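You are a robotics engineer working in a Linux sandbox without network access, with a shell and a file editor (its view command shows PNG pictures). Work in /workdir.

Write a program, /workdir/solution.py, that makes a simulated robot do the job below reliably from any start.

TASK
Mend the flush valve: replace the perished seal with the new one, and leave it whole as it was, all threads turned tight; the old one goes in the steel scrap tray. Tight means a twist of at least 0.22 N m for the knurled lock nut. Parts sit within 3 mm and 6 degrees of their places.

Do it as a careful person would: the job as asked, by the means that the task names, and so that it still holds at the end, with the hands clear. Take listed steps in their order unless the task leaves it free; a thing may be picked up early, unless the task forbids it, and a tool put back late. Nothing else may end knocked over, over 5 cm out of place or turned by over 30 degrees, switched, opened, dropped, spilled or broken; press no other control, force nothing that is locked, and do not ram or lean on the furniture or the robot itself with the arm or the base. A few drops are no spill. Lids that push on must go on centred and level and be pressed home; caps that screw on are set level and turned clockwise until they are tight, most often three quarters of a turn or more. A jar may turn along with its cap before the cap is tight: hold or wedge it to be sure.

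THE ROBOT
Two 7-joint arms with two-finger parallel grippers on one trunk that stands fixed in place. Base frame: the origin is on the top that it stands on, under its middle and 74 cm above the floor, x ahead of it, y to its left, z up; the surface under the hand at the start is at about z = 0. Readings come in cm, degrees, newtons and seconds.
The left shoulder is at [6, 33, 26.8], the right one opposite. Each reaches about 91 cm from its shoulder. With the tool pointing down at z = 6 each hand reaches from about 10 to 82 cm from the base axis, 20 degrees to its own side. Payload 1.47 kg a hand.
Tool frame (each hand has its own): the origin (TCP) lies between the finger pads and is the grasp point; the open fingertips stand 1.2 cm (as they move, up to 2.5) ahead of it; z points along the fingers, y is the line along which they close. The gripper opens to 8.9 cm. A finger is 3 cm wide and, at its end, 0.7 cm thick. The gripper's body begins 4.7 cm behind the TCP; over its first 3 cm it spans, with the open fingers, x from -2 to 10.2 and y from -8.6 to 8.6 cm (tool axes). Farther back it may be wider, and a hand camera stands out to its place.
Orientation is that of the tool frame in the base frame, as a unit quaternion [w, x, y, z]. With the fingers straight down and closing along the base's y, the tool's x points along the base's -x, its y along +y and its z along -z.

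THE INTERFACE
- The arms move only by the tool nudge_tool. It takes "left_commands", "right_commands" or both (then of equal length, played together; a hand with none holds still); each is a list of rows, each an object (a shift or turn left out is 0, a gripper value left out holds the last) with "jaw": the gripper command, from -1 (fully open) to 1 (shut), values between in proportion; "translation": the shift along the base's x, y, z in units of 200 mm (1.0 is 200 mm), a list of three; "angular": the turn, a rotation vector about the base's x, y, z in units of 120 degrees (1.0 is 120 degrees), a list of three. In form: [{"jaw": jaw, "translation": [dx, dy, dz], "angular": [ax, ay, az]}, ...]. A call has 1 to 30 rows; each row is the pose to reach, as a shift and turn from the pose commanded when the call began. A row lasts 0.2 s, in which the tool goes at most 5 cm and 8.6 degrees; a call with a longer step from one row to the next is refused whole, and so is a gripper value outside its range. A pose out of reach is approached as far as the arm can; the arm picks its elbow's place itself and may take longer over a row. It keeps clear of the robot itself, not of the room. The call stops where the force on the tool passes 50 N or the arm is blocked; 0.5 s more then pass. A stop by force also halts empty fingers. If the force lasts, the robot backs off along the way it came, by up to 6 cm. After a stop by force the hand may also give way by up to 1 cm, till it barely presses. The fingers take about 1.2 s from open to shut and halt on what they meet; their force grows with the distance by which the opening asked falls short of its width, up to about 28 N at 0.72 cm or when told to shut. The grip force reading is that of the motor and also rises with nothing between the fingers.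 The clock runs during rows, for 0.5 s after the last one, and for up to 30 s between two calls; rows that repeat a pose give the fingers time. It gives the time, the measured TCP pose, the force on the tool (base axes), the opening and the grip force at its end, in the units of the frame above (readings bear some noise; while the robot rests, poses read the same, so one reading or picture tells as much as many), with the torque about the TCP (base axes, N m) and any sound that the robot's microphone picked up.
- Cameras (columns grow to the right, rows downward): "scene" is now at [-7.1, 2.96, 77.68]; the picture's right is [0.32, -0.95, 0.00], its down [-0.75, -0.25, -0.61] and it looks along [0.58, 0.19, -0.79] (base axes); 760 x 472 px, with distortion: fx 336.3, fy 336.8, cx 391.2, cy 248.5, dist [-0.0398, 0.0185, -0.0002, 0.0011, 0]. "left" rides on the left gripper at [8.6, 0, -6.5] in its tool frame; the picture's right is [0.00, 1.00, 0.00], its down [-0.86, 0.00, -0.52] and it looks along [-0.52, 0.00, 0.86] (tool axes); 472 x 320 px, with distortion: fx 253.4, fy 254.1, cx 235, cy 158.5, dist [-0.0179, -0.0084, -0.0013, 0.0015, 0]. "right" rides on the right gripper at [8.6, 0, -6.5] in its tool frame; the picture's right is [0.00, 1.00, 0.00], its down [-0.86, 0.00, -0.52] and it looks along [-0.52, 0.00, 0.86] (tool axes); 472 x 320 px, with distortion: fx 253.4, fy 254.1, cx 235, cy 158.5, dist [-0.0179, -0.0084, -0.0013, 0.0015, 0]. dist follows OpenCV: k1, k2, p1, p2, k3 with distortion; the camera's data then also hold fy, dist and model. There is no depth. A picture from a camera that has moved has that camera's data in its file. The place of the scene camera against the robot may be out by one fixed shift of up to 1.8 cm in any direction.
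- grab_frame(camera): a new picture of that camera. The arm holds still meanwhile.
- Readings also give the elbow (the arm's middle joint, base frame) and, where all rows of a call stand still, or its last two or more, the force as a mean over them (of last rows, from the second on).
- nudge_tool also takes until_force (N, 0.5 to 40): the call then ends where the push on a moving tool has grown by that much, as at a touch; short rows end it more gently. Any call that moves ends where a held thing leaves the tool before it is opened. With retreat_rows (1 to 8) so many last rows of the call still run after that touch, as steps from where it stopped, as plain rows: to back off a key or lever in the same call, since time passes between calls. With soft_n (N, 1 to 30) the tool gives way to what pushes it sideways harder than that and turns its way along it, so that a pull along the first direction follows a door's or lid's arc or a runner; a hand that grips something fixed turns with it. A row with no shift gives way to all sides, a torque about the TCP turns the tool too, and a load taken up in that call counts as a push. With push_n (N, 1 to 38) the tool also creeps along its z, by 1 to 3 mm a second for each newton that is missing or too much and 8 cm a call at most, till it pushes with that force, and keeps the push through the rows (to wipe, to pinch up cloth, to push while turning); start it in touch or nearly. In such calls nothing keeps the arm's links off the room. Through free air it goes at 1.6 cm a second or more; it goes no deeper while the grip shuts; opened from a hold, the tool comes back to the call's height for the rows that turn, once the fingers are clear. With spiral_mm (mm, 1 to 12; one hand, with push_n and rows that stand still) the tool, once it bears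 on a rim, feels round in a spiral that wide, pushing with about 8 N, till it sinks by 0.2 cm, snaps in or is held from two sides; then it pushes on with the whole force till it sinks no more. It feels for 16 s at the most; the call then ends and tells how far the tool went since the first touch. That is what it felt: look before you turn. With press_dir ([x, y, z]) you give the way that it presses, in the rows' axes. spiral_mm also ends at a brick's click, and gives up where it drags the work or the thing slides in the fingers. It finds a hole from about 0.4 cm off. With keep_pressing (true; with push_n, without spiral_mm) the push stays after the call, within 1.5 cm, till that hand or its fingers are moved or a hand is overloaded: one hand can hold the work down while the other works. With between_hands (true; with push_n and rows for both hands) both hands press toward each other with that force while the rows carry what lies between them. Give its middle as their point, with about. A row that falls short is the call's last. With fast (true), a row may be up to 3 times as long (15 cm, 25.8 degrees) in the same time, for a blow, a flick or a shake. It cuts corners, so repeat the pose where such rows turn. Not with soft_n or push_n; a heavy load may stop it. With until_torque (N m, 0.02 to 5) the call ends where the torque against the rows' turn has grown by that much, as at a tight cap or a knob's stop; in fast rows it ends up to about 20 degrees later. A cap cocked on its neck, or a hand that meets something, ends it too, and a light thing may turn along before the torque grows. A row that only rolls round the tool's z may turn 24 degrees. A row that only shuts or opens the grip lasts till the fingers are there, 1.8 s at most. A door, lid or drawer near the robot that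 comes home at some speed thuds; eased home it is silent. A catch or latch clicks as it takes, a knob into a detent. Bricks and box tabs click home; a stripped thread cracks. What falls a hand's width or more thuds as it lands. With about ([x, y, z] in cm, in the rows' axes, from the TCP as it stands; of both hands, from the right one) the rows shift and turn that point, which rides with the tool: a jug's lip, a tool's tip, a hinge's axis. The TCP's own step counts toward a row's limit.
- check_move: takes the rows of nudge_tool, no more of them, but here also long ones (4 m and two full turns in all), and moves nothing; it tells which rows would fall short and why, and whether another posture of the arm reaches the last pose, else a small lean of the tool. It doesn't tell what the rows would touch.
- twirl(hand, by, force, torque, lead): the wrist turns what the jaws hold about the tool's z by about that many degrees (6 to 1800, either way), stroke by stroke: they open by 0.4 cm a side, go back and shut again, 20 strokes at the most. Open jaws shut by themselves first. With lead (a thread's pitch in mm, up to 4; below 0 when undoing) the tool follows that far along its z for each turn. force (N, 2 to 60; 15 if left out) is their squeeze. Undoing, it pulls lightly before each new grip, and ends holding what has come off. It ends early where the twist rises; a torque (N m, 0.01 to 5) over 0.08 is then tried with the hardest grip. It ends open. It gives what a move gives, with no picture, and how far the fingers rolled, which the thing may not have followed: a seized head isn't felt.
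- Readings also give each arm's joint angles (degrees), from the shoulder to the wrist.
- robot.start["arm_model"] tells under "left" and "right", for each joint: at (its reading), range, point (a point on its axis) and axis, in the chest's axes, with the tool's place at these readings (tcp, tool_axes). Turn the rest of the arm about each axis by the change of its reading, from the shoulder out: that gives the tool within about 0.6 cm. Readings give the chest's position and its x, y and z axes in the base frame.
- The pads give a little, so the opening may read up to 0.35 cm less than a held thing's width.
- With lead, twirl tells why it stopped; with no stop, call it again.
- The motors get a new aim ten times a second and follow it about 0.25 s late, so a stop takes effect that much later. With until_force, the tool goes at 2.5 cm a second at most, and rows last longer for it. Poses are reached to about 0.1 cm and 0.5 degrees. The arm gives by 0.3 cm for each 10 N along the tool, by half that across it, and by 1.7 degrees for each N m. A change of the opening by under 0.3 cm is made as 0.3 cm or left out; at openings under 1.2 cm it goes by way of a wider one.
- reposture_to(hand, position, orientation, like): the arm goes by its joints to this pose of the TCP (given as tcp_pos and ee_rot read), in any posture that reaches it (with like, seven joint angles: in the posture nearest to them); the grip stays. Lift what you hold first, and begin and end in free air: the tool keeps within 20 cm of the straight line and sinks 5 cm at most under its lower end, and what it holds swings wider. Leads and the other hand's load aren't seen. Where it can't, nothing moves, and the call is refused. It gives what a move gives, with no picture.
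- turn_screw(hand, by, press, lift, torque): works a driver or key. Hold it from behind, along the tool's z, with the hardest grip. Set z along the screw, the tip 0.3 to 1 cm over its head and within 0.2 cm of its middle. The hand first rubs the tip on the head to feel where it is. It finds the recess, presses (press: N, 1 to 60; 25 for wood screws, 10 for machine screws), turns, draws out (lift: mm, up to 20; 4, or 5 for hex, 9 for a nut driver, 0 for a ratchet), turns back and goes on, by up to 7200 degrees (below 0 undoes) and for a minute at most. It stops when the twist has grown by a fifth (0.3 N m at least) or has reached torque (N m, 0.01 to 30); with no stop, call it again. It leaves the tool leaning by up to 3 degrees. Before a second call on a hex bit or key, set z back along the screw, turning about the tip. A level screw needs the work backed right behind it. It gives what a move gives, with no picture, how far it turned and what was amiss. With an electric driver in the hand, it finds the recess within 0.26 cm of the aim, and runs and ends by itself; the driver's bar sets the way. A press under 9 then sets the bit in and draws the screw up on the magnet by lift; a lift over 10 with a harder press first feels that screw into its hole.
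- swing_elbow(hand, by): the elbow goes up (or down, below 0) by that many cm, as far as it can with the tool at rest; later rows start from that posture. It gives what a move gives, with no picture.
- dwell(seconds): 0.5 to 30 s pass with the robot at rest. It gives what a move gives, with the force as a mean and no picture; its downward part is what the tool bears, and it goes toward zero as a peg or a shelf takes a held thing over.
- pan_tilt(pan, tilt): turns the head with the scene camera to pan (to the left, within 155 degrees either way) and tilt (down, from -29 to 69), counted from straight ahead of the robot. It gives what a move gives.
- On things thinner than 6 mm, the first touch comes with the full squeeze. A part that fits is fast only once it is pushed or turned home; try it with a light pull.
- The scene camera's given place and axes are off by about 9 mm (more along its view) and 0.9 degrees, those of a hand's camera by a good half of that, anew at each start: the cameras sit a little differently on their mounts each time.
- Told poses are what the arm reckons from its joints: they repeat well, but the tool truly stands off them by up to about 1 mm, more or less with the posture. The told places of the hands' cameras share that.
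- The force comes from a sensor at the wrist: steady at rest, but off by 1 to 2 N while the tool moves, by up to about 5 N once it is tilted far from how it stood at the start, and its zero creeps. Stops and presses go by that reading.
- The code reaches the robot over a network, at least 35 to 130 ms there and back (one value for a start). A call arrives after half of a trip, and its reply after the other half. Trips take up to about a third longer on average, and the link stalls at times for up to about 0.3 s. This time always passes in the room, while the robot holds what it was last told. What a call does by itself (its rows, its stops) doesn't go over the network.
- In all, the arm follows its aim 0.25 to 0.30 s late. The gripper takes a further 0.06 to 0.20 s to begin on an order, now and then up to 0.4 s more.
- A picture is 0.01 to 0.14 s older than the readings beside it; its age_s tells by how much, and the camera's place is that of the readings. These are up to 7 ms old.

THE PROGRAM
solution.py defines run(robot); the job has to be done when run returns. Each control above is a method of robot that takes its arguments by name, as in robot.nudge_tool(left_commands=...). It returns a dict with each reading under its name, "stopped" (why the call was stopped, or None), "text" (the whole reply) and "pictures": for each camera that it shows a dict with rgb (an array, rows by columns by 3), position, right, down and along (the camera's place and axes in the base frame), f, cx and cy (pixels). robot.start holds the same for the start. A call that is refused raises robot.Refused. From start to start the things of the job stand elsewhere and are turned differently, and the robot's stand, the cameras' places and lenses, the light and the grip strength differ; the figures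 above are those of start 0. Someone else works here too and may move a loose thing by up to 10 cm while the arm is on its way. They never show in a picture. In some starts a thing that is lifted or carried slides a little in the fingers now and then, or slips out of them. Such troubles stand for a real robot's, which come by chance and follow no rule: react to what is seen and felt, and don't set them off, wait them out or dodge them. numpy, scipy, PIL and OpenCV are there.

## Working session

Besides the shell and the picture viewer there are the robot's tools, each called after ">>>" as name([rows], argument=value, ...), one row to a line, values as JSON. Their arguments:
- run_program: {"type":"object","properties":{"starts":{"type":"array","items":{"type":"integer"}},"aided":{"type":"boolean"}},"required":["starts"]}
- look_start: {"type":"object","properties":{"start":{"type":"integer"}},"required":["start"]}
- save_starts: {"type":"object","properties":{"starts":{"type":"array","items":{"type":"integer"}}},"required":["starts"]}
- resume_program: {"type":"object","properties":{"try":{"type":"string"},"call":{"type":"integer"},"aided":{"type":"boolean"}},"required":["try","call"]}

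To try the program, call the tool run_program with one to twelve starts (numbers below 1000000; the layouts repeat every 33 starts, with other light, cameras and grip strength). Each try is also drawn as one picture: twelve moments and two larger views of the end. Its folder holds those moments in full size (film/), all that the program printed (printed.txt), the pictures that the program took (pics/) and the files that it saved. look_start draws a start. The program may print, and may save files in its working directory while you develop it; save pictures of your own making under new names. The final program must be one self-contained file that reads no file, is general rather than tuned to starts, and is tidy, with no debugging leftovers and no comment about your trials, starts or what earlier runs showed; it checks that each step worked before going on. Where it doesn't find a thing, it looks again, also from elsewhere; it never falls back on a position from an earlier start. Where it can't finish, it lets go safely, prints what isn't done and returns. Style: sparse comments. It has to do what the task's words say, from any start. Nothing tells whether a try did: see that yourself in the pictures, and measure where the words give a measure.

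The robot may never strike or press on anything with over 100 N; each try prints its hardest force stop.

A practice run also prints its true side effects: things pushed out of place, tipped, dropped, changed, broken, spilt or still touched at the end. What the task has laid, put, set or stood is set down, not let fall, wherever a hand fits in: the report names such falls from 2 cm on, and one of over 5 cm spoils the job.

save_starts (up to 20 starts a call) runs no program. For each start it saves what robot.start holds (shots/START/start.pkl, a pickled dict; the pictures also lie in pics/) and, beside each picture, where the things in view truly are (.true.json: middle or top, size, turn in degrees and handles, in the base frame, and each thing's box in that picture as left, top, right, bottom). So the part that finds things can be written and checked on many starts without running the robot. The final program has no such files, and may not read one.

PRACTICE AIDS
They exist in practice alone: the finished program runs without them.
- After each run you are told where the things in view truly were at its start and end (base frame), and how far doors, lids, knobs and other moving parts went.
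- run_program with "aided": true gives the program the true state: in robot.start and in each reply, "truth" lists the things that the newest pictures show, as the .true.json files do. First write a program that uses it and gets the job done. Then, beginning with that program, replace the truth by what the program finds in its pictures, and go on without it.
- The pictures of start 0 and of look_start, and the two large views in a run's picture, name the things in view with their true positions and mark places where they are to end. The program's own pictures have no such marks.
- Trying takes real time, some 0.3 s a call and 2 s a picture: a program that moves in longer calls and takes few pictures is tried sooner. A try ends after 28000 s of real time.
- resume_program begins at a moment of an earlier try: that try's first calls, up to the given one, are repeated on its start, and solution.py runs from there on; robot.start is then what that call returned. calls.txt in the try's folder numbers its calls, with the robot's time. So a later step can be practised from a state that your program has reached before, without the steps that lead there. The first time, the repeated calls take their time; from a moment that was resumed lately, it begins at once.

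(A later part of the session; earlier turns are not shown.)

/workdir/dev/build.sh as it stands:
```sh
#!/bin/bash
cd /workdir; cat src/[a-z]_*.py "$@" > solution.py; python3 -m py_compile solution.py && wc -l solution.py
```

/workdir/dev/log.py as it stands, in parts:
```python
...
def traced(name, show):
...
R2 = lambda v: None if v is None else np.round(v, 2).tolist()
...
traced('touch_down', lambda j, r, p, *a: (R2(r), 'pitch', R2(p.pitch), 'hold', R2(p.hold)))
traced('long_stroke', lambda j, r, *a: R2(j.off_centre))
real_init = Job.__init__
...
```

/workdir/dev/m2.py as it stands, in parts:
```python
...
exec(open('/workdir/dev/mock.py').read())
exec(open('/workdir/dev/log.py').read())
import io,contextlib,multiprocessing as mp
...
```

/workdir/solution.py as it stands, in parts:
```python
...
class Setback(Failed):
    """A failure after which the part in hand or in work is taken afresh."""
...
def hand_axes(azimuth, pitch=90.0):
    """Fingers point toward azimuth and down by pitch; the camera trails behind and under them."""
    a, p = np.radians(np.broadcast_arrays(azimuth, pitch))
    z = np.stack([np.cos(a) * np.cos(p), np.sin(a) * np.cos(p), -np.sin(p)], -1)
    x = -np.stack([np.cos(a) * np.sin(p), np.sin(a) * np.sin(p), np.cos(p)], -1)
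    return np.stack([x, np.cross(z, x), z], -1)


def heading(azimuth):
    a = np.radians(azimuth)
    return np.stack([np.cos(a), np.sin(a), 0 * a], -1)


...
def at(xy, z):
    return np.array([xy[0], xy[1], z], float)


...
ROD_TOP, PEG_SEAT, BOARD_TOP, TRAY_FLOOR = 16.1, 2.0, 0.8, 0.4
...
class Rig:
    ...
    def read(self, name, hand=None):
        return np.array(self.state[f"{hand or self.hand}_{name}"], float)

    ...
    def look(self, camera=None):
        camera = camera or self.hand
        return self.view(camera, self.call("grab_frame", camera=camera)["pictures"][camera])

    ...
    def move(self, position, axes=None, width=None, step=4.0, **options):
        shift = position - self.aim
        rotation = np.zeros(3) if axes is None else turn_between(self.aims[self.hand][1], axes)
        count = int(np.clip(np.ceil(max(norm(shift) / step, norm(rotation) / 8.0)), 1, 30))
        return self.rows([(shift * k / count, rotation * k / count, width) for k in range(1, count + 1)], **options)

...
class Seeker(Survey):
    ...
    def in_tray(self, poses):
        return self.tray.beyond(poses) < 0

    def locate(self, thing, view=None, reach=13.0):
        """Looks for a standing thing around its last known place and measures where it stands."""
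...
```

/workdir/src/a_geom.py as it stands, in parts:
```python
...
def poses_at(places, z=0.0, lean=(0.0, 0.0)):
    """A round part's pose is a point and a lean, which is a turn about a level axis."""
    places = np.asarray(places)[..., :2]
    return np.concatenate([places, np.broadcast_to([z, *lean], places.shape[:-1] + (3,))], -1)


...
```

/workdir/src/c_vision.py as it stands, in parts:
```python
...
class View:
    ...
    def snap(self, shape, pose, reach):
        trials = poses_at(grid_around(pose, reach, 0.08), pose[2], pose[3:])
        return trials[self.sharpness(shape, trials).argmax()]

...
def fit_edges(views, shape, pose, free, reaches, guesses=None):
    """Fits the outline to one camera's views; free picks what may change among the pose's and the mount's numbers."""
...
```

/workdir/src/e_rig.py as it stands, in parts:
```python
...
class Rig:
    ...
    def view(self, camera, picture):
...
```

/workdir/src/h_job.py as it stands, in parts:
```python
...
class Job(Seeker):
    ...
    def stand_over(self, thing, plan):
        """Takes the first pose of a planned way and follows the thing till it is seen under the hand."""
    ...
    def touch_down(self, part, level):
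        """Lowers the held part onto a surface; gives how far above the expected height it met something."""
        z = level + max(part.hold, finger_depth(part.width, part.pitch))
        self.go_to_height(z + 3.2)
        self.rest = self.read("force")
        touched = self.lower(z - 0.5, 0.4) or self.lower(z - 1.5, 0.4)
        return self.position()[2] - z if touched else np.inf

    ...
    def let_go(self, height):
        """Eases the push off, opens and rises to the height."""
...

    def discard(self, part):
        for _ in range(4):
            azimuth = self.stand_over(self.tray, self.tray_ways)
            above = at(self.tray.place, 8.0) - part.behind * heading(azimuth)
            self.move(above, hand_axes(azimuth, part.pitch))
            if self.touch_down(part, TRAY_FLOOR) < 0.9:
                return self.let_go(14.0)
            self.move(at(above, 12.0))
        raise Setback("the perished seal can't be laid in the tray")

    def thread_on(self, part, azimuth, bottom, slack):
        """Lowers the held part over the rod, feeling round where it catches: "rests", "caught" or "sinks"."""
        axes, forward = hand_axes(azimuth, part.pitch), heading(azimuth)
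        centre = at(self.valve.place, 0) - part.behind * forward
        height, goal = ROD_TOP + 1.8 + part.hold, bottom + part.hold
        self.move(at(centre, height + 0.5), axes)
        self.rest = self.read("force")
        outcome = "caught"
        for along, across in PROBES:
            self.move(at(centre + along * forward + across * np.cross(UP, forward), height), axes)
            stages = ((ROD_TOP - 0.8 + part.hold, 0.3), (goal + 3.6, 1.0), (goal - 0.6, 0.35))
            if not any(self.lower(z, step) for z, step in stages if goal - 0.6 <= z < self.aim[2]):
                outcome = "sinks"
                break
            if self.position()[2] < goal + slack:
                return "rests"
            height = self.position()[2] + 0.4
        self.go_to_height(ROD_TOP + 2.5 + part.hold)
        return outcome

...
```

>>> run_program(starts=[26,34,42,45,47,49,50,51,52,53,54,55])

```text
start 26: the simulator could not run this start; take another

start 34: the program ran to its end; ended at 522 s after 344 calls; force stops 0; side effects: none; picture: runs/037_start34/film.png
truly, at the start (base frame, cm): flush valve base middle [15.8, 16.5, 8.1], turned -160.0 degrees; new seal middle [13.7, -0.2, 2.3], turned -57.0 degrees; valve housing middle [15.8, 16.5, 7.8], turned -160.0 degrees; knurled lock nut middle [15.8, 16.5, 15.2], turned -160.0 degrees; purple towel middle [40.8, 62.3, 1.8], its own corners [[38.6, 69.0, 0.3], [31.6, 54.3, 0.3], [52.6, 52.5, 0.3], [40.6, 67.7, 4.8]], 32% lying open; valve leaflet middle [47.2, 22.9, 13.3], turned -75.0 degrees; small t-shirt middle [42.8, -16.1, 3.2], its own corners (two of the hem, then the upper outer ends) [[34.9, -16.5, 0.1], [42.1, -15.7, 0.1], [47.7, -25.9, 0.1], [37.3, -8.4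, 0.1]], the middle of its top edge [51.2, -18.3, 0.5], 21% lying open; steel scrap tray middle [12.4, 56.1, 1.4], turned -59.0 degrees; seal board middle [13.7, -0.2, 1.4], turned -57.0 degrees; radiator bleed key middle [72.6, 64.5, 0.0], turned to -0.0 degrees (shut 0.0, open 90.0)
truly, at the end (base frame, cm): flush valve base middle [16.0, 16.7, 8.1], turned -158.0 degrees; new seal middle [16.0, 16.7, 3.5], turned -133.0 degrees; overflow tube middle [16.0, 16.7, 8.2], turned -163.0 degrees; valve housing middle [16.0, 16.7, 7.8], turned -156.0 degrees; knurled lock nut middle [16.0, 16.7, 15.2], turned -69.0 degrees; seal board middle [13.7, -0.2, 1.4], turned -57.0 degrees; potted plant middle [88.0, -5.0, 38.5], turned -90.0 degrees; valve leaflet middle [47.2, 22.9, 13.3], turned -75.0 degrees; small t-shirt middle [42.8, -16.1, 3.2], its own corners (two of the hem, then the upper outer ends) [[34.9, -16.5, 0.1], [42.1, -15.7, 0.1], [47.7, -25.9, 0.1], [37.3, -8.4, 0.1]], the middle of its top edge [51.2, -18.3, 0.5], 21% lying open
truly, parts that move: radiator bleed key turns from 0 (shut) to 90 (open) degrees: -0 at the start, -0 to -0 on the way, -0 at the end
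The seal is replaced and the lock nut is tight.

start 42: the program ran to its end; ended at 423 s after 259 calls; force stops 0; side effects: none; picture: runs/037_start42/film.png
truly, at the start (base frame, cm): flush valve base middle [39.4, 12.9, 8.1], turned -164.0 degrees; new seal middle [27.0, 27.1, 2.3], turned 166.0 degrees; overflow tube middle [39.4, 12.9, 8.2], turned -164.0 degrees; valve float middle [39.4, 12.9, 6.0], turned -164.0 degrees; valve housing middle [39.4, 12.9, 7.8], turned -164.0 degrees; knurled lock nut middle [39.4, 12.9, 15.2], turned -164.0 degrees; perished seal middle [39.4, 12.9, 3.5], turned -164.0 degrees; scrap top [85.5, 27.5, 0.4], turned 170.0 degrees; valve leaflet middle [54.3, -18.1, 13.3], turned 173.0 degrees; seal board middle [27.0, 27.1, 1.4], turned 166.0 degrees; small t-shirt middle [13.9, -12.8, 3.2], its own corners (two of the hem, then the upper outer ends) [[13.5, -4.9, 0.1], [14.3, -12.1, 0.1], [4.1, -17.7, 0.1], [21.6, -7.3, 0.1]], the middle of its top edge [11.7, -21.2, 0.5], 21% lying open
truly, at the end (base frame, cm): flush valve base middle [39.2, 12.4, 8.1], turned -161.0 degrees; new seal middle [39.2, 12.5, 3.5], turned -132.0 degrees; valve housing middle [39.2, 12.4, 7.8], turned -160.0 degrees; knurled lock nut middle [39.2, 12.4, 15.2], turned -157.0 degrees; perished seal middle [85.5, 27.4, 0.7], turned -12.0 degrees; valve leaflet middle [54.3, -18.1, 13.3], turned 173.0 degrees; seal board middle [27.0, 27.1, 1.4], turned 166.0 degrees; small t-shirt middle [13.9, -12.8, 3.2], its own corners (two of the hem, then the upper outer ends) [[13.5, -4.9, 0.1], [14.3, -12.1, 0.1], [4.1, -17.7, 0.1], [21.6, -7.3, 0.1]], the middle of its top edge [11.7, -21.2, 0.5], 21% lying open
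The seal is replaced and the lock nut is tight.

start 45: the program ran to its end; ended at 452 s after 274 calls; force stops 0; side effects: none; picture: runs/037_start45/film.png
truly, at the start (base frame, cm): flush valve base middle [39.3, 22.9, 8.1], turned -142.0 degrees; new seal middle [22.3, 30.1, 2.3], turned 158.0 degrees; overflow tube middle [39.3, 22.9, 8.2], turned -142.0 degrees; valve float middle [39.3, 22.9, 6.0], turned -142.0 degrees; valve housing middle [39.3, 22.9, 7.8], turned -142.0 degrees; knurled lock nut middle [39.3, 22.9, 15.2], turned -142.0 degrees; perished seal middle [39.3, 22.9, 3.5], turned -142.0 degrees; scrap top [84.5, 10.2, 0.4], turned 179.0 degrees; valve leaflet middle [55.4, -17.0, 13.3], turned 163.0 degrees; seal board middle [22.3, 30.1, 1.4], turned 158.0 degrees
truly, at the end (base frame, cm): flush valve base middle [39.3, 22.5, 8.1], turned -140.0 degrees; new seal middle [39.3, 22.5, 3.5], turned -158.0 degrees; valve housing middle [39.2, 22.5, 7.8], turned -141.0 degrees; knurled lock nut middle [39.3, 22.5, 15.2], turned 167.0 degrees; perished seal middle [84.7, 10.3, 0.7], turned -78.0 degrees; scrap top [84.5, 10.2, 0.4], turned 179.0 degrees; valve leaflet middle [55.4, -17.0, 13.3], turned 163.0 degrees; seal board middle [22.3, 30.1, 1.4], turned 158.0 degrees
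The seal is replaced and the lock nut is tight.

start 47: the program ran to its end; ended at 455 s after 288 calls; force stops 0; side effects: none; picture: runs/037_start47/film.png
truly, at the start (base frame, cm): flush valve base middle [45.3, 18.9, 8.1], turned -155.0 degrees; new seal middle [22.6, 14.1, 2.3], turned -145.0 degrees; overflow tube middle [45.3, 18.9, 8.2], turned -155.0 degrees; valve float middle [45.3, 18.9, 6.0], turned -155.0 degrees; valve housing middle [45.3, 18.9, 7.8], turned -155.0 degrees; knurled lock nut middle [45.3, 18.9, 15.2], turned -155.0 degrees; perished seal middle [45.3, 18.9, 3.5], turned -155.0 degrees; scrap top [79.1, 11.2, 0.4], turned -179.0 degrees; valve leaflet middle [52.0, -14.9, 13.3], turned 174.0 degrees; seal board middle [22.6, 14.1, 1.4], turned -145.0 degrees
truly, at the end (base frame, cm): flush valve base middle [45.2, 18.4, 8.1], turned -152.0 degrees; new seal middle [45.3, 18.4, 3.5], turned -143.0 degrees; overflow tube middle [45.3, 18.4, 8.2], turned -152.0 degrees; valve float middle [45.3, 18.4, 6.0], turned -152.0 degrees; valve housing middle [45.2, 18.4, 7.8], turned -153.0 degrees; knurled lock nut middle [45.2, 18.4, 15.2], turned -145.0 degrees; perished seal middle [78.8, 11.2, 0.7], turned -122.0 degrees; scrap top [79.1, 11.2, 0.4], turned -179.0 degrees; valve leaflet middle [52.0, -14.9, 13.3], turned 174.0 degrees; seal board middle [22.6, 14.1, 1.4], turned -145.0 degrees; candle middle [40.0, -59.0, 29.8], turned -180.0 degrees
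The seal is replaced and the lock nut is tight.

start 49: the program ran to its end; ended at 448 s after 257 calls; force stops 0; side effects: none; picture: runs/037_start49/film.png
truly, at the start (base frame, cm): flush valve base middle [47.1, 19.1, 8.1], turned 165.0 degrees; new seal middle [25.0, 25.3, 2.3], turned 166.0 degrees; overflow tube middle [47.1, 19.1, 8.2], turned 165.0 degrees; valve float middle [47.1, 19.1, 6.0], turned 165.0 degrees; valve housing middle [47.1, 19.1, 7.8], turned 165.0 degrees; knurled lock nut middle [47.1, 19.1, 15.2], turned 165.0 degrees; perished seal middle [47.1, 19.1, 3.5], turned 165.0 degrees; scrap top [84.2, 30.3, 0.4], turned 172.0 degrees; valve leaflet middle [51.0, -15.5, 13.3], turned 171.0 degrees; small t-shirt middle [13.9, -12.8, 3.2], its own corners (two of the hem, then the upper outer ends) [[13.5, -4.9, 0.1], [14.3, -12.1, 0.1], [4.1, -17.7, 0.1], [21.6, -7.3, 0.1]], the middle of its top edge [11.7, -21.2, 0.5], 21% lying open
truly, at the end (base frame, cm): flush valve base middle [46.8, 18.9, 8.1], turned 162.0 degrees; new seal middle [46.8, 19.0, 3.5], turned -79.0 degrees; overflow tube middle [46.7, 18.9, 8.2], turned 167.0 degrees; valve housing middle [46.7, 18.9, 7.8], turned 162.0 degrees; knurled lock nut middle [46.8, 18.9, 15.2], turned -85.0 degrees; perished seal middle [83.9, 30.2, 0.7], turned -61.0 degrees; scrap top [84.3, 30.3, 0.4], turned 172.0 degrees; valve leaflet middle [51.0, -15.5, 13.3], turned 171.0 degrees; seal board middle [25.0, 25.4, 1.4], turned 166.0 degrees
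The seal is replaced and the lock nut is tight.

start 50: the program ran to its end; ended at 518 s after 336 calls; force stops 0; side effects: none; picture: runs/037_start50/film.png
truly, at the start (base frame, cm): flush valve base middle [3.6, -11.0, 8.1], turned 178.0 degrees; valve housing middle [3.6, -11.0, 7.8], turned 178.0 degrees; knurled lock nut middle [3.6, -11.0, 15.2], turned 178.0 degrees; scrap top [1.3, 14.8, 0.4], turned -99.0 degrees; valve leaflet middle [44.7, -13.6, 13.3], turned -75.0 degrees; small t-shirt middle [42.8, -56.1, 3.2], its own corners (two of the hem, then the upper outer ends) [[34.9, -56.5, 0.1], [42.1, -55.7, 0.1], [47.7, -65.9, 0.1], [37.3, -48.4, 0.1]], the middle of its top edge [51.2, -58.3, 0.5], 21% lying open; purple towel middle [40.8, 22.2, 1.8], its own corners [[38.6, 29.0, 0.3], [31.6, 14.3, 0.3], [52.6, 12.5, 0.3], [40.6, 27.7, 4.8]], 32% lying open
truly, at the end (base frame, cm): flush valve base middle [3.9, -11.1, 8.1], turned -179.0 degrees; valve housing middle [3.9, -11.0, 7.8], turned 177.0 degrees; knurled lock nut middle [3.9, -11.1, 15.2], turned 113.0 degrees; perished seal middle [1.4, 14.7, 0.7], turned 180.0 degrees; scrap top [1.3, 14.8, 0.4], turned -99.0 degrees; steel scrap tray middle [1.3, 14.8, 1.4], turned -99.0 degrees; purple towel middle [40.8, 22.2, 1.8], its own corners [[38.6, 29.0, 0.3], [31.6, 14.3, 0.3], [52.6, 12.5, 0.3], [40.6, 27.7, 4.8]], 32% lying open
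The seal is replaced and the lock nut is tight.

start 51: the program ran to its end; ended at 573 s after 374 calls; force stops 0; side effects: none; picture: runs/037_start51/film.png
truly, at the start (base frame, cm): flush valve base middle [7.3, -18.4, 8.1], turned -124.0 degrees; new seal middle [0.8, -54.0, 2.3], turned -98.0 degrees; valve housing middle [7.3, -18.4, 7.8], turned -124.0 degrees; knurled lock nut middle [7.3, -18.4, 15.2], turned -124.0 degrees; scrap top [11.9, 12.7, 0.4], turned -115.0 degrees; valve leaflet middle [41.3, -27.3, 13.3], turned -70.0 degrees; small t-shirt middle [37.8, -61.1, 3.2], its own corners (two of the hem, then the upper outer ends) [[29.9, -61.5, 0.1], [37.1, -60.7, 0.1], [42.7, -70.9, 0.1], [32.3, -53.4, 0.1]], the middle of its top edge [46.2, -63.3, 0.5], 21% lying open; purple towel middle [35.8, 17.2, 1.8], its own corners [[33.6, 24.0, 0.3], [26.6, 9.3, 0.3], [47.6, 7.5, 0.3], [35.6, 22.7, 4.8]], 32% lying open; steel scrap tray middle [11.9, 12.7, 1.4], turned -115.0 degrees
truly, at the end (base frame, cm): flush valve base middle [8.0, -19.2, 8.1], turned -129.0 degrees; valve housing middle [8.1, -19.2, 7.8], turned -129.0 degrees; knurled lock nut middle [8.0, -19.2, 15.2], turned 108.0 degrees; perished seal middle [12.0, 12.5, 0.7], turned 105.0 degrees; scrap top [11.9, 12.8, 0.4], turned -115.0 degrees; purple towel middle [35.8, 17.2, 1.8], its own corners [[33.6, 24.0, 0.3], [26.6, 9.3, 0.3], [47.6, 7.5, 0.3], [35.6, 22.7, 4.8]], 32% lying open; valve leaflet middle [41.3, -27.3, 13.3], turned -70.0 degrees; steel scrap tray middle [11.9, 12.8, 1.4], turned -115.0 degrees
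Trying again: the overflow tube slipped out of the fingers
The seal is replaced and the lock nut is tight.

start 52: the program ran to its end; ended at 556 s after 375 calls; force stops 0; side effects: none; picture: runs/037_start52/film.png
truly, at the start (base frame, cm): flush valve base middle [16.7, -21.9, 8.1], turned -47.0 degrees; valve housing middle [16.7, -21.9, 7.8], turned -47.0 degrees; knurled lock nut middle [16.7, -21.9, 15.2], turned -47.0 degrees; perished seal middle [16.7, -21.9, 3.5], turned -47.0 degrees; scrap top [7.8, 14.4, 0.4], turned -119.0 degrees; small t-shirt middle [42.8, -56.1, 3.2], its own corners (two of the hem, then the upper outer ends) [[34.9, -56.5, 0.1], [42.1, -55.7, 0.1], [47.7, -65.9, 0.1], [37.3, -48.4, 0.1]], the middle of its top edge [51.2, -58.3, 0.5], 21% lying open; valve leaflet middle [46.0, -22.0, 13.3], turned -87.0 degrees; purple towel middle [40.8, 22.3, 1.8], its own corners [[38.6, 29.0, 0.3], [31.6, 14.3, 0.3], [52.6, 12.5, 0.3], [40.6, 27.7, 4.8]], 32% lying open; seal board middle [8.3, -47.5, 1.4], turned -127.0 degrees
truly, at the end (base frame, cm): flush valve base middle [15.9, -22.2, 8.1], turned -45.0 degrees; new seal middle [15.8, -22.2, 3.5], turned 12.0 degrees; overflow tube middle [15.8, -22.1, 8.2], turned -34.0 degrees; valve float middle [15.7, -22.1, 6.0], turned -32.0 degrees; valve housing middle [15.8, -22.2, 7.8], turned -44.0 degrees; knurled lock nut middle [15.9, -22.2, 15.2], turned -5.0 degrees; perished seal middle [7.9, 14.2, 0.7], turned -179.0 degrees; scrap top [7.8, 14.4, 0.4], turned -119.0 degrees; valve leaflet middle [46.0, -22.0, 13.3], turned -87.0 degrees; seal board middle [8.3, -47.5, 1.4], turned -127.0 degrees; purple towel middle [40.8, 22.3, 1.8],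 its own corners [[38.6, 29.0, 0.3], [31.6, 14.3, 0.3], [52.6, 12.5, 0.3], [40.6, 27.7, 4.8]], 32% lying open
The seal is replaced and the lock nut is tight.

start 53: the program ran to its end; ended at 605 s after 416 calls; force stops 0; side effects: none; picture: runs/037_start53/film.png
truly, at the start (base frame, cm): flush valve base middle [23.9, -28.8, 8.1], turned -81.0 degrees; valve housing middle [23.9, -28.8, 7.8], turned -81.0 degrees; knurled lock nut middle [23.9, -28.8, 15.2], turned -81.0 degrees; perished seal middle [23.9, -28.8, 3.5], turned -81.0 degrees; scrap top [21.0, 8.5, 0.4], turned -84.0 degrees; small t-shirt middle [42.8, -56.1, 3.2], its own corners (two of the hem, then the upper outer ends) [[34.9, -56.5, 0.1], [42.1, -55.7, 0.1], [47.7, -65.9, 0.1], [37.3, -48.4, 0.1]], the middle of its top edge [51.2, -58.3, 0.5], 21% lying open; valve leaflet middle [47.2, -21.4, 13.3], turned -86.0 degrees; steel scrap tray middle [21.0, 8.5, 1.4], turned -84.0 degrees; purple towel middle [40.8, 22.3, 1.8], its own corners [[38.6, 29.0, 0.3], [31.6, 14.3, 0.3], [52.6, 12.5, 0.3], [40.6, 27.7, 4.8]], 32% lying open
truly, at the end (base frame, cm): flush valve base middle [22.8, -29.3, 8.1], turned -82.0 degrees; new seal middle [22.8, -29.3, 3.5], turned 76.0 degrees; overflow tube middle [22.7, -29.3, 8.2], turned -85.0 degrees; valve float middle [22.6, -29.3, 6.0], turned -85.0 degrees; valve housing middle [22.8, -29.2, 7.8], turned -82.0 degrees; knurled lock nut middle [22.8, -29.3, 15.2], turned -104.0 degrees; perished seal middle [21.1, 8.2, 0.7], turned -4.0 degrees; scrap top [21.0, 8.5, 0.4], turned -84.0 degrees; valve leaflet middle [47.2, -21.4, 13.3], turned -86.0 degrees; seal board middle [13.1, -48.3, 1.4], turned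 -73.0 degrees; purple towel middle [40.8, 22.3, 1.8], its own corners [[38.6, 29.0, 0.3], [31.6, 14.3, 0.3], [52.6, 12.5, 0.3], [40.6, 27.7, 4.8]], 32% lying open; radiator bleed key middle [72.6, 24.5, 0.0], turned to -0.0 degrees (shut 0.0, open 90.0); small t-shirt middle [42.8, -56.1, 3.2], its own corners (two of the hem, then the upper outer ends) [[34.9, -56.5, 0.1], [42.1, -55.7, 0.1], [47.7, -65.9, 0.1], [37.3, -48.4, 0.1]], the middle of its top edge [51.2, -58.3, 0.5], 21% lying open
truly, parts that move: radiator bleed key turns from 0 (shut) to 90 (open) degrees: -0 at the start, -0 to -0 on the way, -0 at the end
Trying again: the new seal doesn't go over the rod
The seal is replaced and the lock nut is tight.

start 54: the program ran to its end; ended at 544 s after 356 calls; force stops 0; side effects: none; picture: runs/037_start54/film.png
truly, at the start (base frame, cm): flush valve base middle [22.2, -34.4, 8.1], turned -101.0 degrees; new seal middle [6.7, -45.8, 2.3], turned -85.0 degrees; overflow tube middle [22.2, -34.4, 8.2], turned -101.0 degrees; valve float middle [22.2, -34.4, 6.0], turned -101.0 degrees; valve housing middle [22.2, -34.4, 7.8], turned -101.0 degrees; knurled lock nut middle [22.2, -34.4, 15.2], turned -101.0 degrees; perished seal middle [22.2, -34.4, 3.5], turned -101.0 degrees; scrap top [4.6, 14.5, 0.4], turned -86.0 degrees; valve leaflet middle [44.4, -18.4, 13.3], turned -84.0 degrees; purple towel middle [40.8, 22.2, 1.8], its own corners [[38.6, 29.0, 0.3], [31.6, 14.3, 0.3], [52.6, 12.5, 0.3], [40.6, 27.7, 4.8]], 32% lying open
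truly, at the end (base frame, cm): flush valve base middle [22.2, -34.6, 8.1], turned -95.0 degrees; new seal middle [22.2, -34.6, 3.5], turned -97.0 degrees; overflow tube middle [22.2, -34.7, 8.2], turned -95.0 degrees; valve float middle [22.1, -34.6, 6.0], turned -95.0 degrees; valve housing middle [22.2, -34.6, 7.8], turned -95.0 degrees; knurled lock nut middle [22.2, -34.6, 15.2], turned -11.0 degrees; perished seal middle [4.7, 14.4, 0.7], turned -40.0 degrees; scrap top [4.6, 14.5, 0.4], turned -86.0 degrees; valve leaflet middle [44.4, -18.4, 13.3], turned -84.0 degrees; seal board middle [6.7, -45.8, 1.4], turned -85.0 degrees; small t-shirt middle [42.8, -56.1, 3.2], its own corners (two of the hem, then the upper outer ends) [[34.9, -56.5, 0.1], [42.1, -55.7, 0.1], [47.7, -65.9, 0.1], [37.3, -48.4, 0.1]], the middle of its top edge [51.2, -58.3, 0.5], 21% lying open; purple towel middle [40.8, 22.2, 1.8], its own corners [[38.6, 29.0, 0.3], [31.6, 14.3, 0.3], [52.6, 12.5, 0.3], [40.6, 27.7, 4.8]], 32% lying open
The seal is replaced and the lock nut is tight.

start 55: the program ran to its end; ended at 432 s after 255 calls; force stops 0; side effects: none; picture: runs/037_start55/film.png
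truly, at the start (base frame, cm): flush valve base middle [41.1, 9.2, 8.1], turned -156.0 degrees; new seal middle [21.1, 18.9, 2.3], turned -149.0 degrees; overflow tube middle [41.1, 9.2, 8.2], turned -156.0 degrees; valve float middle [41.1, 9.2, 6.0], turned -156.0 degrees; valve housing middle [41.1, 9.2, 7.8], turned -156.0 degrees; knurled lock nut middle [41.1, 9.2, 15.2], turned -156.0 degrees; perished seal middle [41.1, 9.2, 3.5], turned -156.0 degrees; scrap top [87.2, 12.3, 0.4], turned -156.0 degrees; valve leaflet middle [53.4, -13.8, 13.3], turned -172.0 degrees; small t-shirt middle [13.9, -12.8, 3.2], its own corners (two of the hem, then the upper outer ends) [[13.5, -4.9, 0.1], [14.3, -12.1, 0.1], [4.1, -17.7, 0.1], [21.6, -7.3, 0.1]], the middle of its top edge [11.7, -21.2, 0.5], 21% lying open; seal board middle [21.1, 18.9, 1.4], turned -149.0 degrees
truly, at the end (base frame, cm): flush valve base middle [41.1, 9.4, 8.1], turned -152.0 degrees; new seal middle [41.1, 9.4, 3.5], turned 48.0 degrees; overflow tube middle [41.1, 9.5, 8.2], turned -151.0 degrees; valve float middle [41.1, 9.5, 6.0], turned -151.0 degrees; valve housing middle [41.0, 9.5, 7.8], turned -152.0 degrees; knurled lock nut middle [41.1, 9.4, 15.2], turned -61.0 degrees; perished seal middle [87.0, 12.2, 0.7], turned -107.0 degrees; scrap top [87.2, 12.3, 0.4], turned -156.0 degrees; valve leaflet middle [53.4, -13.8, 13.3], turned -172.0 degrees; seal board middle [21.1, 18.9, 1.4], turned -149.0 degrees; small t-shirt middle [13.9, -12.8, 3.2], its own corners (two of the hem, then the upper outer ends) [[13.5, -4.9, 0.1], [14.3, -12.1, 0.1], [4.1, -17.7, 0.1], [21.6, -7.3, 0.1]], the middle of its top edge [11.7, -21.2, 0.5], 21% lying open
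The seal is replaced and the lock nut is tight.
```

View /workdir/runs/037_start34/film.png

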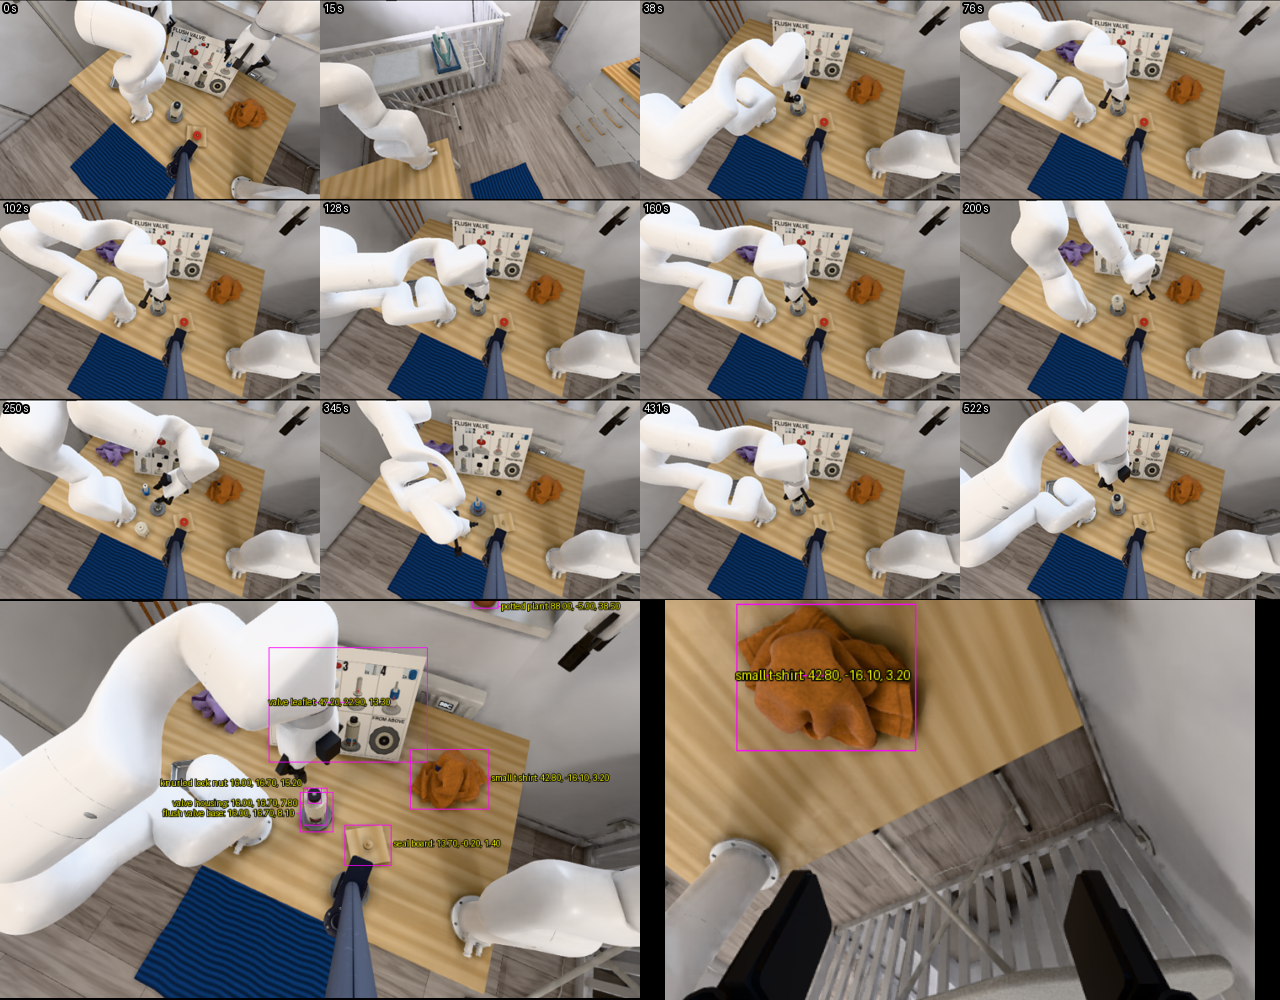

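View /workdir/runs/037_start51/film.png

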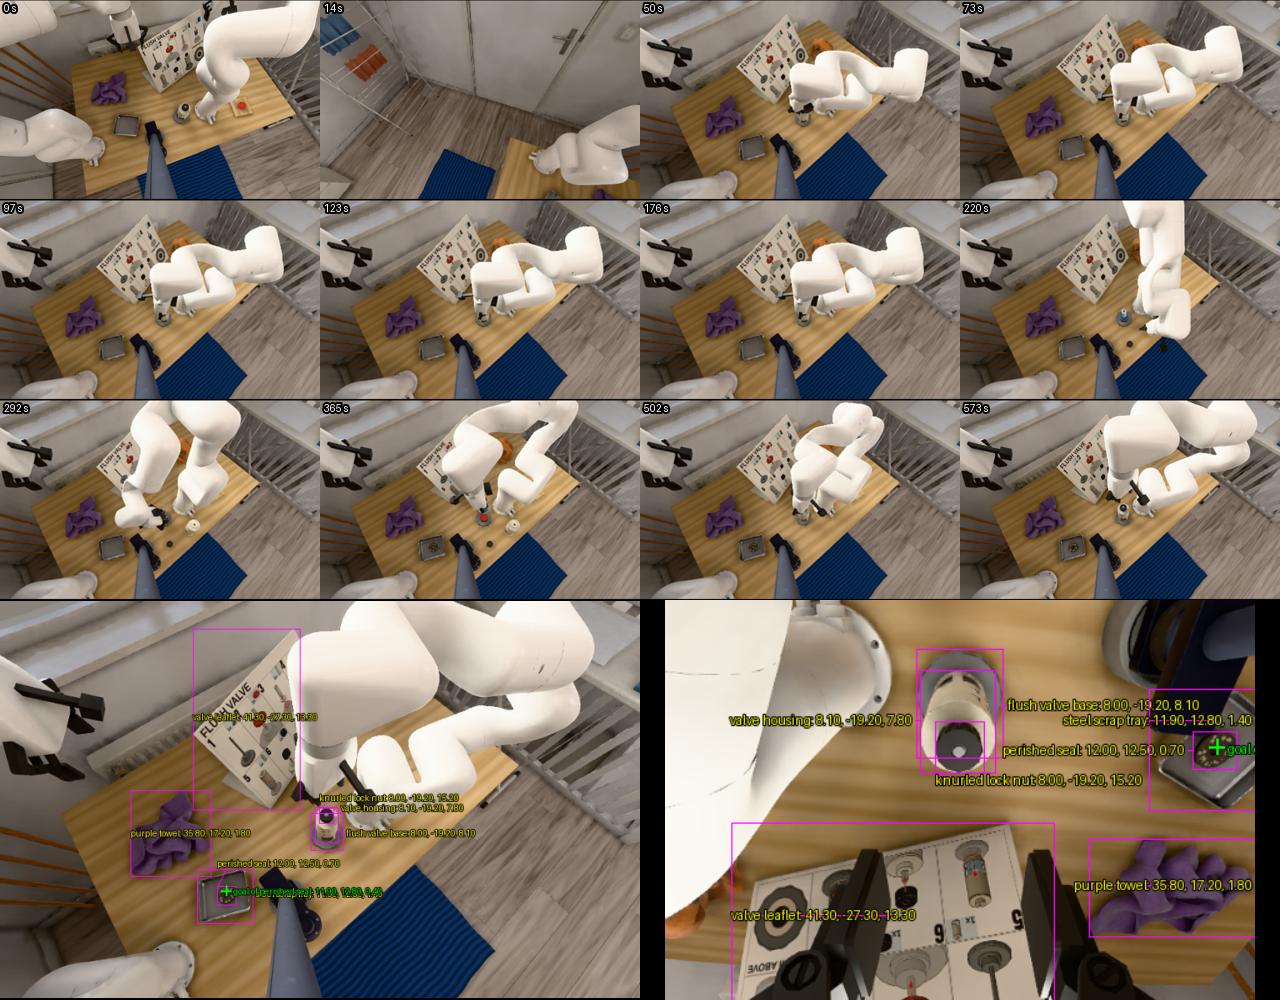

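```bash
cd /workdir; ls runs/037_start53 runs/037_start53/film; ls runs/037_start53/pics | wc -l; ls runs/037_start53/pics | tail -8; head -c 600 runs/037_start53/calls.txt; cat runs/037_start53/printed.txt
```

```text
runs/037_start53:
calls.txt
film
film.png
pics
printed.txt
solution.py

runs/037_start53/film:
00_0s.png
01_27s.png
02_52s.png
03_87s.png
04_112s.png
05_157s.png
06_196s.png
07_272s.png
08_336s.png
09_464s.png
10_543s.png
11_605s.png
118
431_right.json
431_right.png
437_right.json
437_right.png
444_right.json
444_right.png
450_right.json
450_right.png
1 0.9 s nudge_tool
2 1.9 s nudge_tool
3 3.9 s pan_tilt
4 4.0 s grab_frame
5 6.3 s pan_tilt
6 6.4 s grab_frame
7 8.8 s pan_tilt
8 8.8 s grab_frame
9 12.1 s reposture_to
10 12.2 s grab_frame
11 14.0 s reposture_to
12 14.1 s grab_frame
13 15.7 s reposture_to
14 15.7 s grab_frame
15 19.4 s reposture_to
16 19.4 s grab_frame
17 23.5 s reposture_to
18 26.6 s pan_tilt
19 28.0 s reposture_to
20 28.1 s grab_frame
21 29.9 s reposture_to
22 30.0 s grab_frame
23 32.4 s nudge_tool
24 32.5 s grab_frame
25 34.2 s nudge_tool
26 34.2 s grab_frame
27 36.5 s nudge_tool
28 36.5 s grab_frame
29 39.9 s reposture_to
Trying again: the new seal doesn't go over the rod
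The seal is replaced and the lock nut is tight.
```

```bash
cd /workdir && cp solution.py dev/solution_037.py && python3 - <<'E'
p='src/h_job.py'; s=open(p).read()
old=s[s.index("    def discard(self, part):"):s.index("    def thread_on(")]
new='''    def discard(self, part):
        for _ in range(4):
            azimuth = self.stand_over(self.tray, self.tray_ways)
            outlook, place = self.aims[self.hand], self.tray.place
            above = at(place, 8.0) - part.behind * heading(azimuth)
            self.move(above, hand_axes(azimuth, part.pitch))
            if self.touch_down(part, TRAY_FLOOR) < 0.9:
                self.let_go(9.0)
                self.move(*outlook)
                view, part.place = self.look(), place
                if not self.locate(self.tray, view) or not self.in_tray(place):
                    raise Setback("the perished seal isn't seen in the tray")
                return
            self.move(at(above, 12.0))
        raise Setback("the perished seal can't be laid in the tray")

'''
open('/tmp/new_discard.txt','w').write(new)
E
cat > /tmp/tray_look.py <<'E'
import sys,glob,pickle,numpy as np
sys.path.insert(0,'dev')
for f in sorted(glob.glob('runs/030*/log.txt'))[:12]:
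    L=[l for l in open(f) if 'discard' in l]
    print(f, [l.split()[0]+':'+l.split()[2 if 'cpu' not in l.split()[2] else 3].replace('discard.','') for l in L])
E
python3 /tmp/tray_look.py | cut -c1-330; sed -n '/discard/p' runs/030_start18/log.txt | cut -c1-170
```

```text
runs/030_start103/log.txt ['179:stand_over.enter.travel', '180:stand_over.locate.look', '181:move', '182:touch_down.go_to_height.move', '183:touch_down.lower.go_to_height.move', '184:let_go', '185:let_go.go_to_height.move']
runs/030_start106/log.txt ['185:stand_over.enter.travel', '186:stand_over.enter.travel', '187:stand_over.locate.look', '188:move', '189:touch_down.go_to_height.move', '190:touch_down.lower.go_to_height.move', '191:let_go', '192:let_go.go_to_height.move']
runs/030_start112/log.txt ['186:stand_over.enter.travel', '187:stand_over.enter.travel', '188:stand_over.locate.look', '189:move', '190:touch_down.go_to_height.move', '191:touch_down.lower.go_to_height.move', '192:let_go', '193:let_go.go_to_height.move']
runs/030_start114/log.txt ['175:stand_over.enter.travel', '176:stand_over.enter.travel', '177:stand_over.locate.look', '178:move', '179:touch_down.go_to_height.move', '180:touch_down.lower.go_to_height.move', '181:let_go', '182:let_go.go_to_height.move']
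runs/030_start116/log.txt ['164:stand_over.enter.travel', '165:REFUSED', '166:stand_over.enter.travel', '167:stand_over.enter.travel', '168:stand_over.locate.look', '169:move', '170:touch_down.go_to_height.move', '171:touch_down.lower.go_to_height.move', '172:let_go', '173:let_go.go_to_height.move']
runs/030_start18/log.txt ['180:stand_over.enter.travel', '181:stand_over.enter.travel', '182:stand_over.locate.look', '183:move', '184:touch_down.go_to_height.move', '185:touch_down.lower.go_to_height.move', '186:let_go', '187:let_go.go_to_height.move']
runs/030_start19/log.txt ['181:stand_over.enter.travel', '182:stand_over.locate.look', '183:move', '184:touch_down.go_to_height.move', '185:touch_down.lower.go_to_height.move', '186:let_go', '187:let_go.go_to_height.move']
runs/030_start20/log.txt ['170:stand_over.enter.travel', '171:stand_over.locate.look', '172:move', '173:touch_down.go_to_height.move', '174:touch_down.lower.go_to_height.move', '175:let_go', '176:let_go.go_to_height.move']
runs/030_start21/log.txt ['180:stand_over.enter.travel', '181:stand_over.enter.travel', '182:stand_over.locate.look', '183:move', '184:touch_down.go_to_height.move', '185:touch_down.lower.go_to_height.move', '186:let_go', '187:let_go.go_to_height.move']
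runs/030_start25/log.txt ['172:stand_over.enter.travel', '173:stand_over.locate.look', '174:move', '175:touch_down.go_to_height.move', '176:touch_down.lower.go_to_height.move', '177:let_go', '178:let_go.go_to_height.move']
runs/030_start28/log.txt ['123:REFUSED', '124:stand_over.enter.travel', '125:REFUSED', '126:stand_over.enter.travel', '127:stand_over.enter.travel', '128:stand_over.locate.look', '129:move', '130:touch_down.go_to_height.move', '131:touch_down.lower.go_to_height.move', '132:let_go', '133:let_go.go_to_height.move']
runs/030_start32/log.txt ['121:stand_over.enter.travel', '122:stand_over.locate.look', '123:move', '124:touch_down.go_to_height.move', '125:touch_down.lower.go_to_height.move', '126:let_go', '127:let_go.go_to_height.move']
180 t=265.1 discard.stand_over.enter.travel R p[6.64 -19.04 22.50] az-135 F[0.5 0.3 0.3] Mz-0.020 w4.69 q[74 -39 -14 153 11 100 16]
181 t=267.4 discard.stand_over.enter.travel R p[15.75 6.22 16.98] az120 F[0.3 0.0 0.6] Mz0.010 w4.69 q[65 -18 3 151 45 35 93]
182 t=267.4 discard.stand_over.locate.look right
183 t=268.7 discard.move R p[12.34 11.81 7.97] az120 F[0.1 -0.2 0.5] Mz-0.010 w4.69
184 t=269.5 discard.touch_down.go_to_height.move R p[12.36 11.87 6.39] az120 F[0.3 -0.3 0.8] Mz-0.010 w4.69
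185 t=272.2 discard.touch_down.lower.go_to_height.move R p[12.33 11.88 3.17] az120 F[0.8 -0.4 1.4] Mz0.030 w4.69 >> stopped in row 10 (right hand): the force on the tool 
186 t=274.2 discard.let_go R p[12.33 11.88 3.16] az120 F[0.5 -0.3 0.7] Mz0.020 w5.96
187 t=275.5 discard.let_go.go_to_height.move R p[12.39 11.79 13.97] az120 F[0.3 -0.1 0.5] Mz0.020 w5.96
```

```bash
cd /workdir && python3 - <<'E'
p='src/h_job.py'; s=open(p).read()
old=s[s.index("    def discard(self, part):"):s.index("    def thread_on(")]
new='''    def outline_in_tray(self, part, view):
        shape = part.guises[0]
        pose = view.snap(shape, poses_at(self.tray.place, TRAY_FLOOR + part.length / 2), 2.0)
        return fit_edges([view], shape, pose, [0, 1], (3, 2))[1]

    def discard(self, part):
        for _ in range(4):
            azimuth = self.stand_over(self.tray, self.tray_ways)
            lookout, above = self.aims[self.hand], at(self.tray.place, 8.0) - part.behind * heading(azimuth)
            self.move(above, hand_axes(azimuth, part.pitch))
            if self.touch_down(part, TRAY_FLOOR) < 0.9:
                part.place = self.tray.place
                self.let_go(8.0)
                self.move(*lookout)
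                if self.outline_in_tray(part, self.look()) < 0.0:
                    raise Setback("the perished seal isn't seen in the tray")
                return
            self.move(at(above, 12.0))
        raise Setback("the perished seal can't be laid in the tray")

'''
open(p,'w').write(s.replace(old,new))
p='dev/log.py'; s=open(p).read()
s=s.replace("traced('long_stroke'","traced('outline_in_tray', lambda j, r, *a: R2(r))\ntraced('thread_on', lambda j, r, *a: r)\ntraced('tighten', lambda j, r, *a: round(float(r), 3))\ntraced('long_stroke'")
open(p,'w').write(s)
E
dev/build.sh dev/log.py
```

```text
2153 solution.py
```

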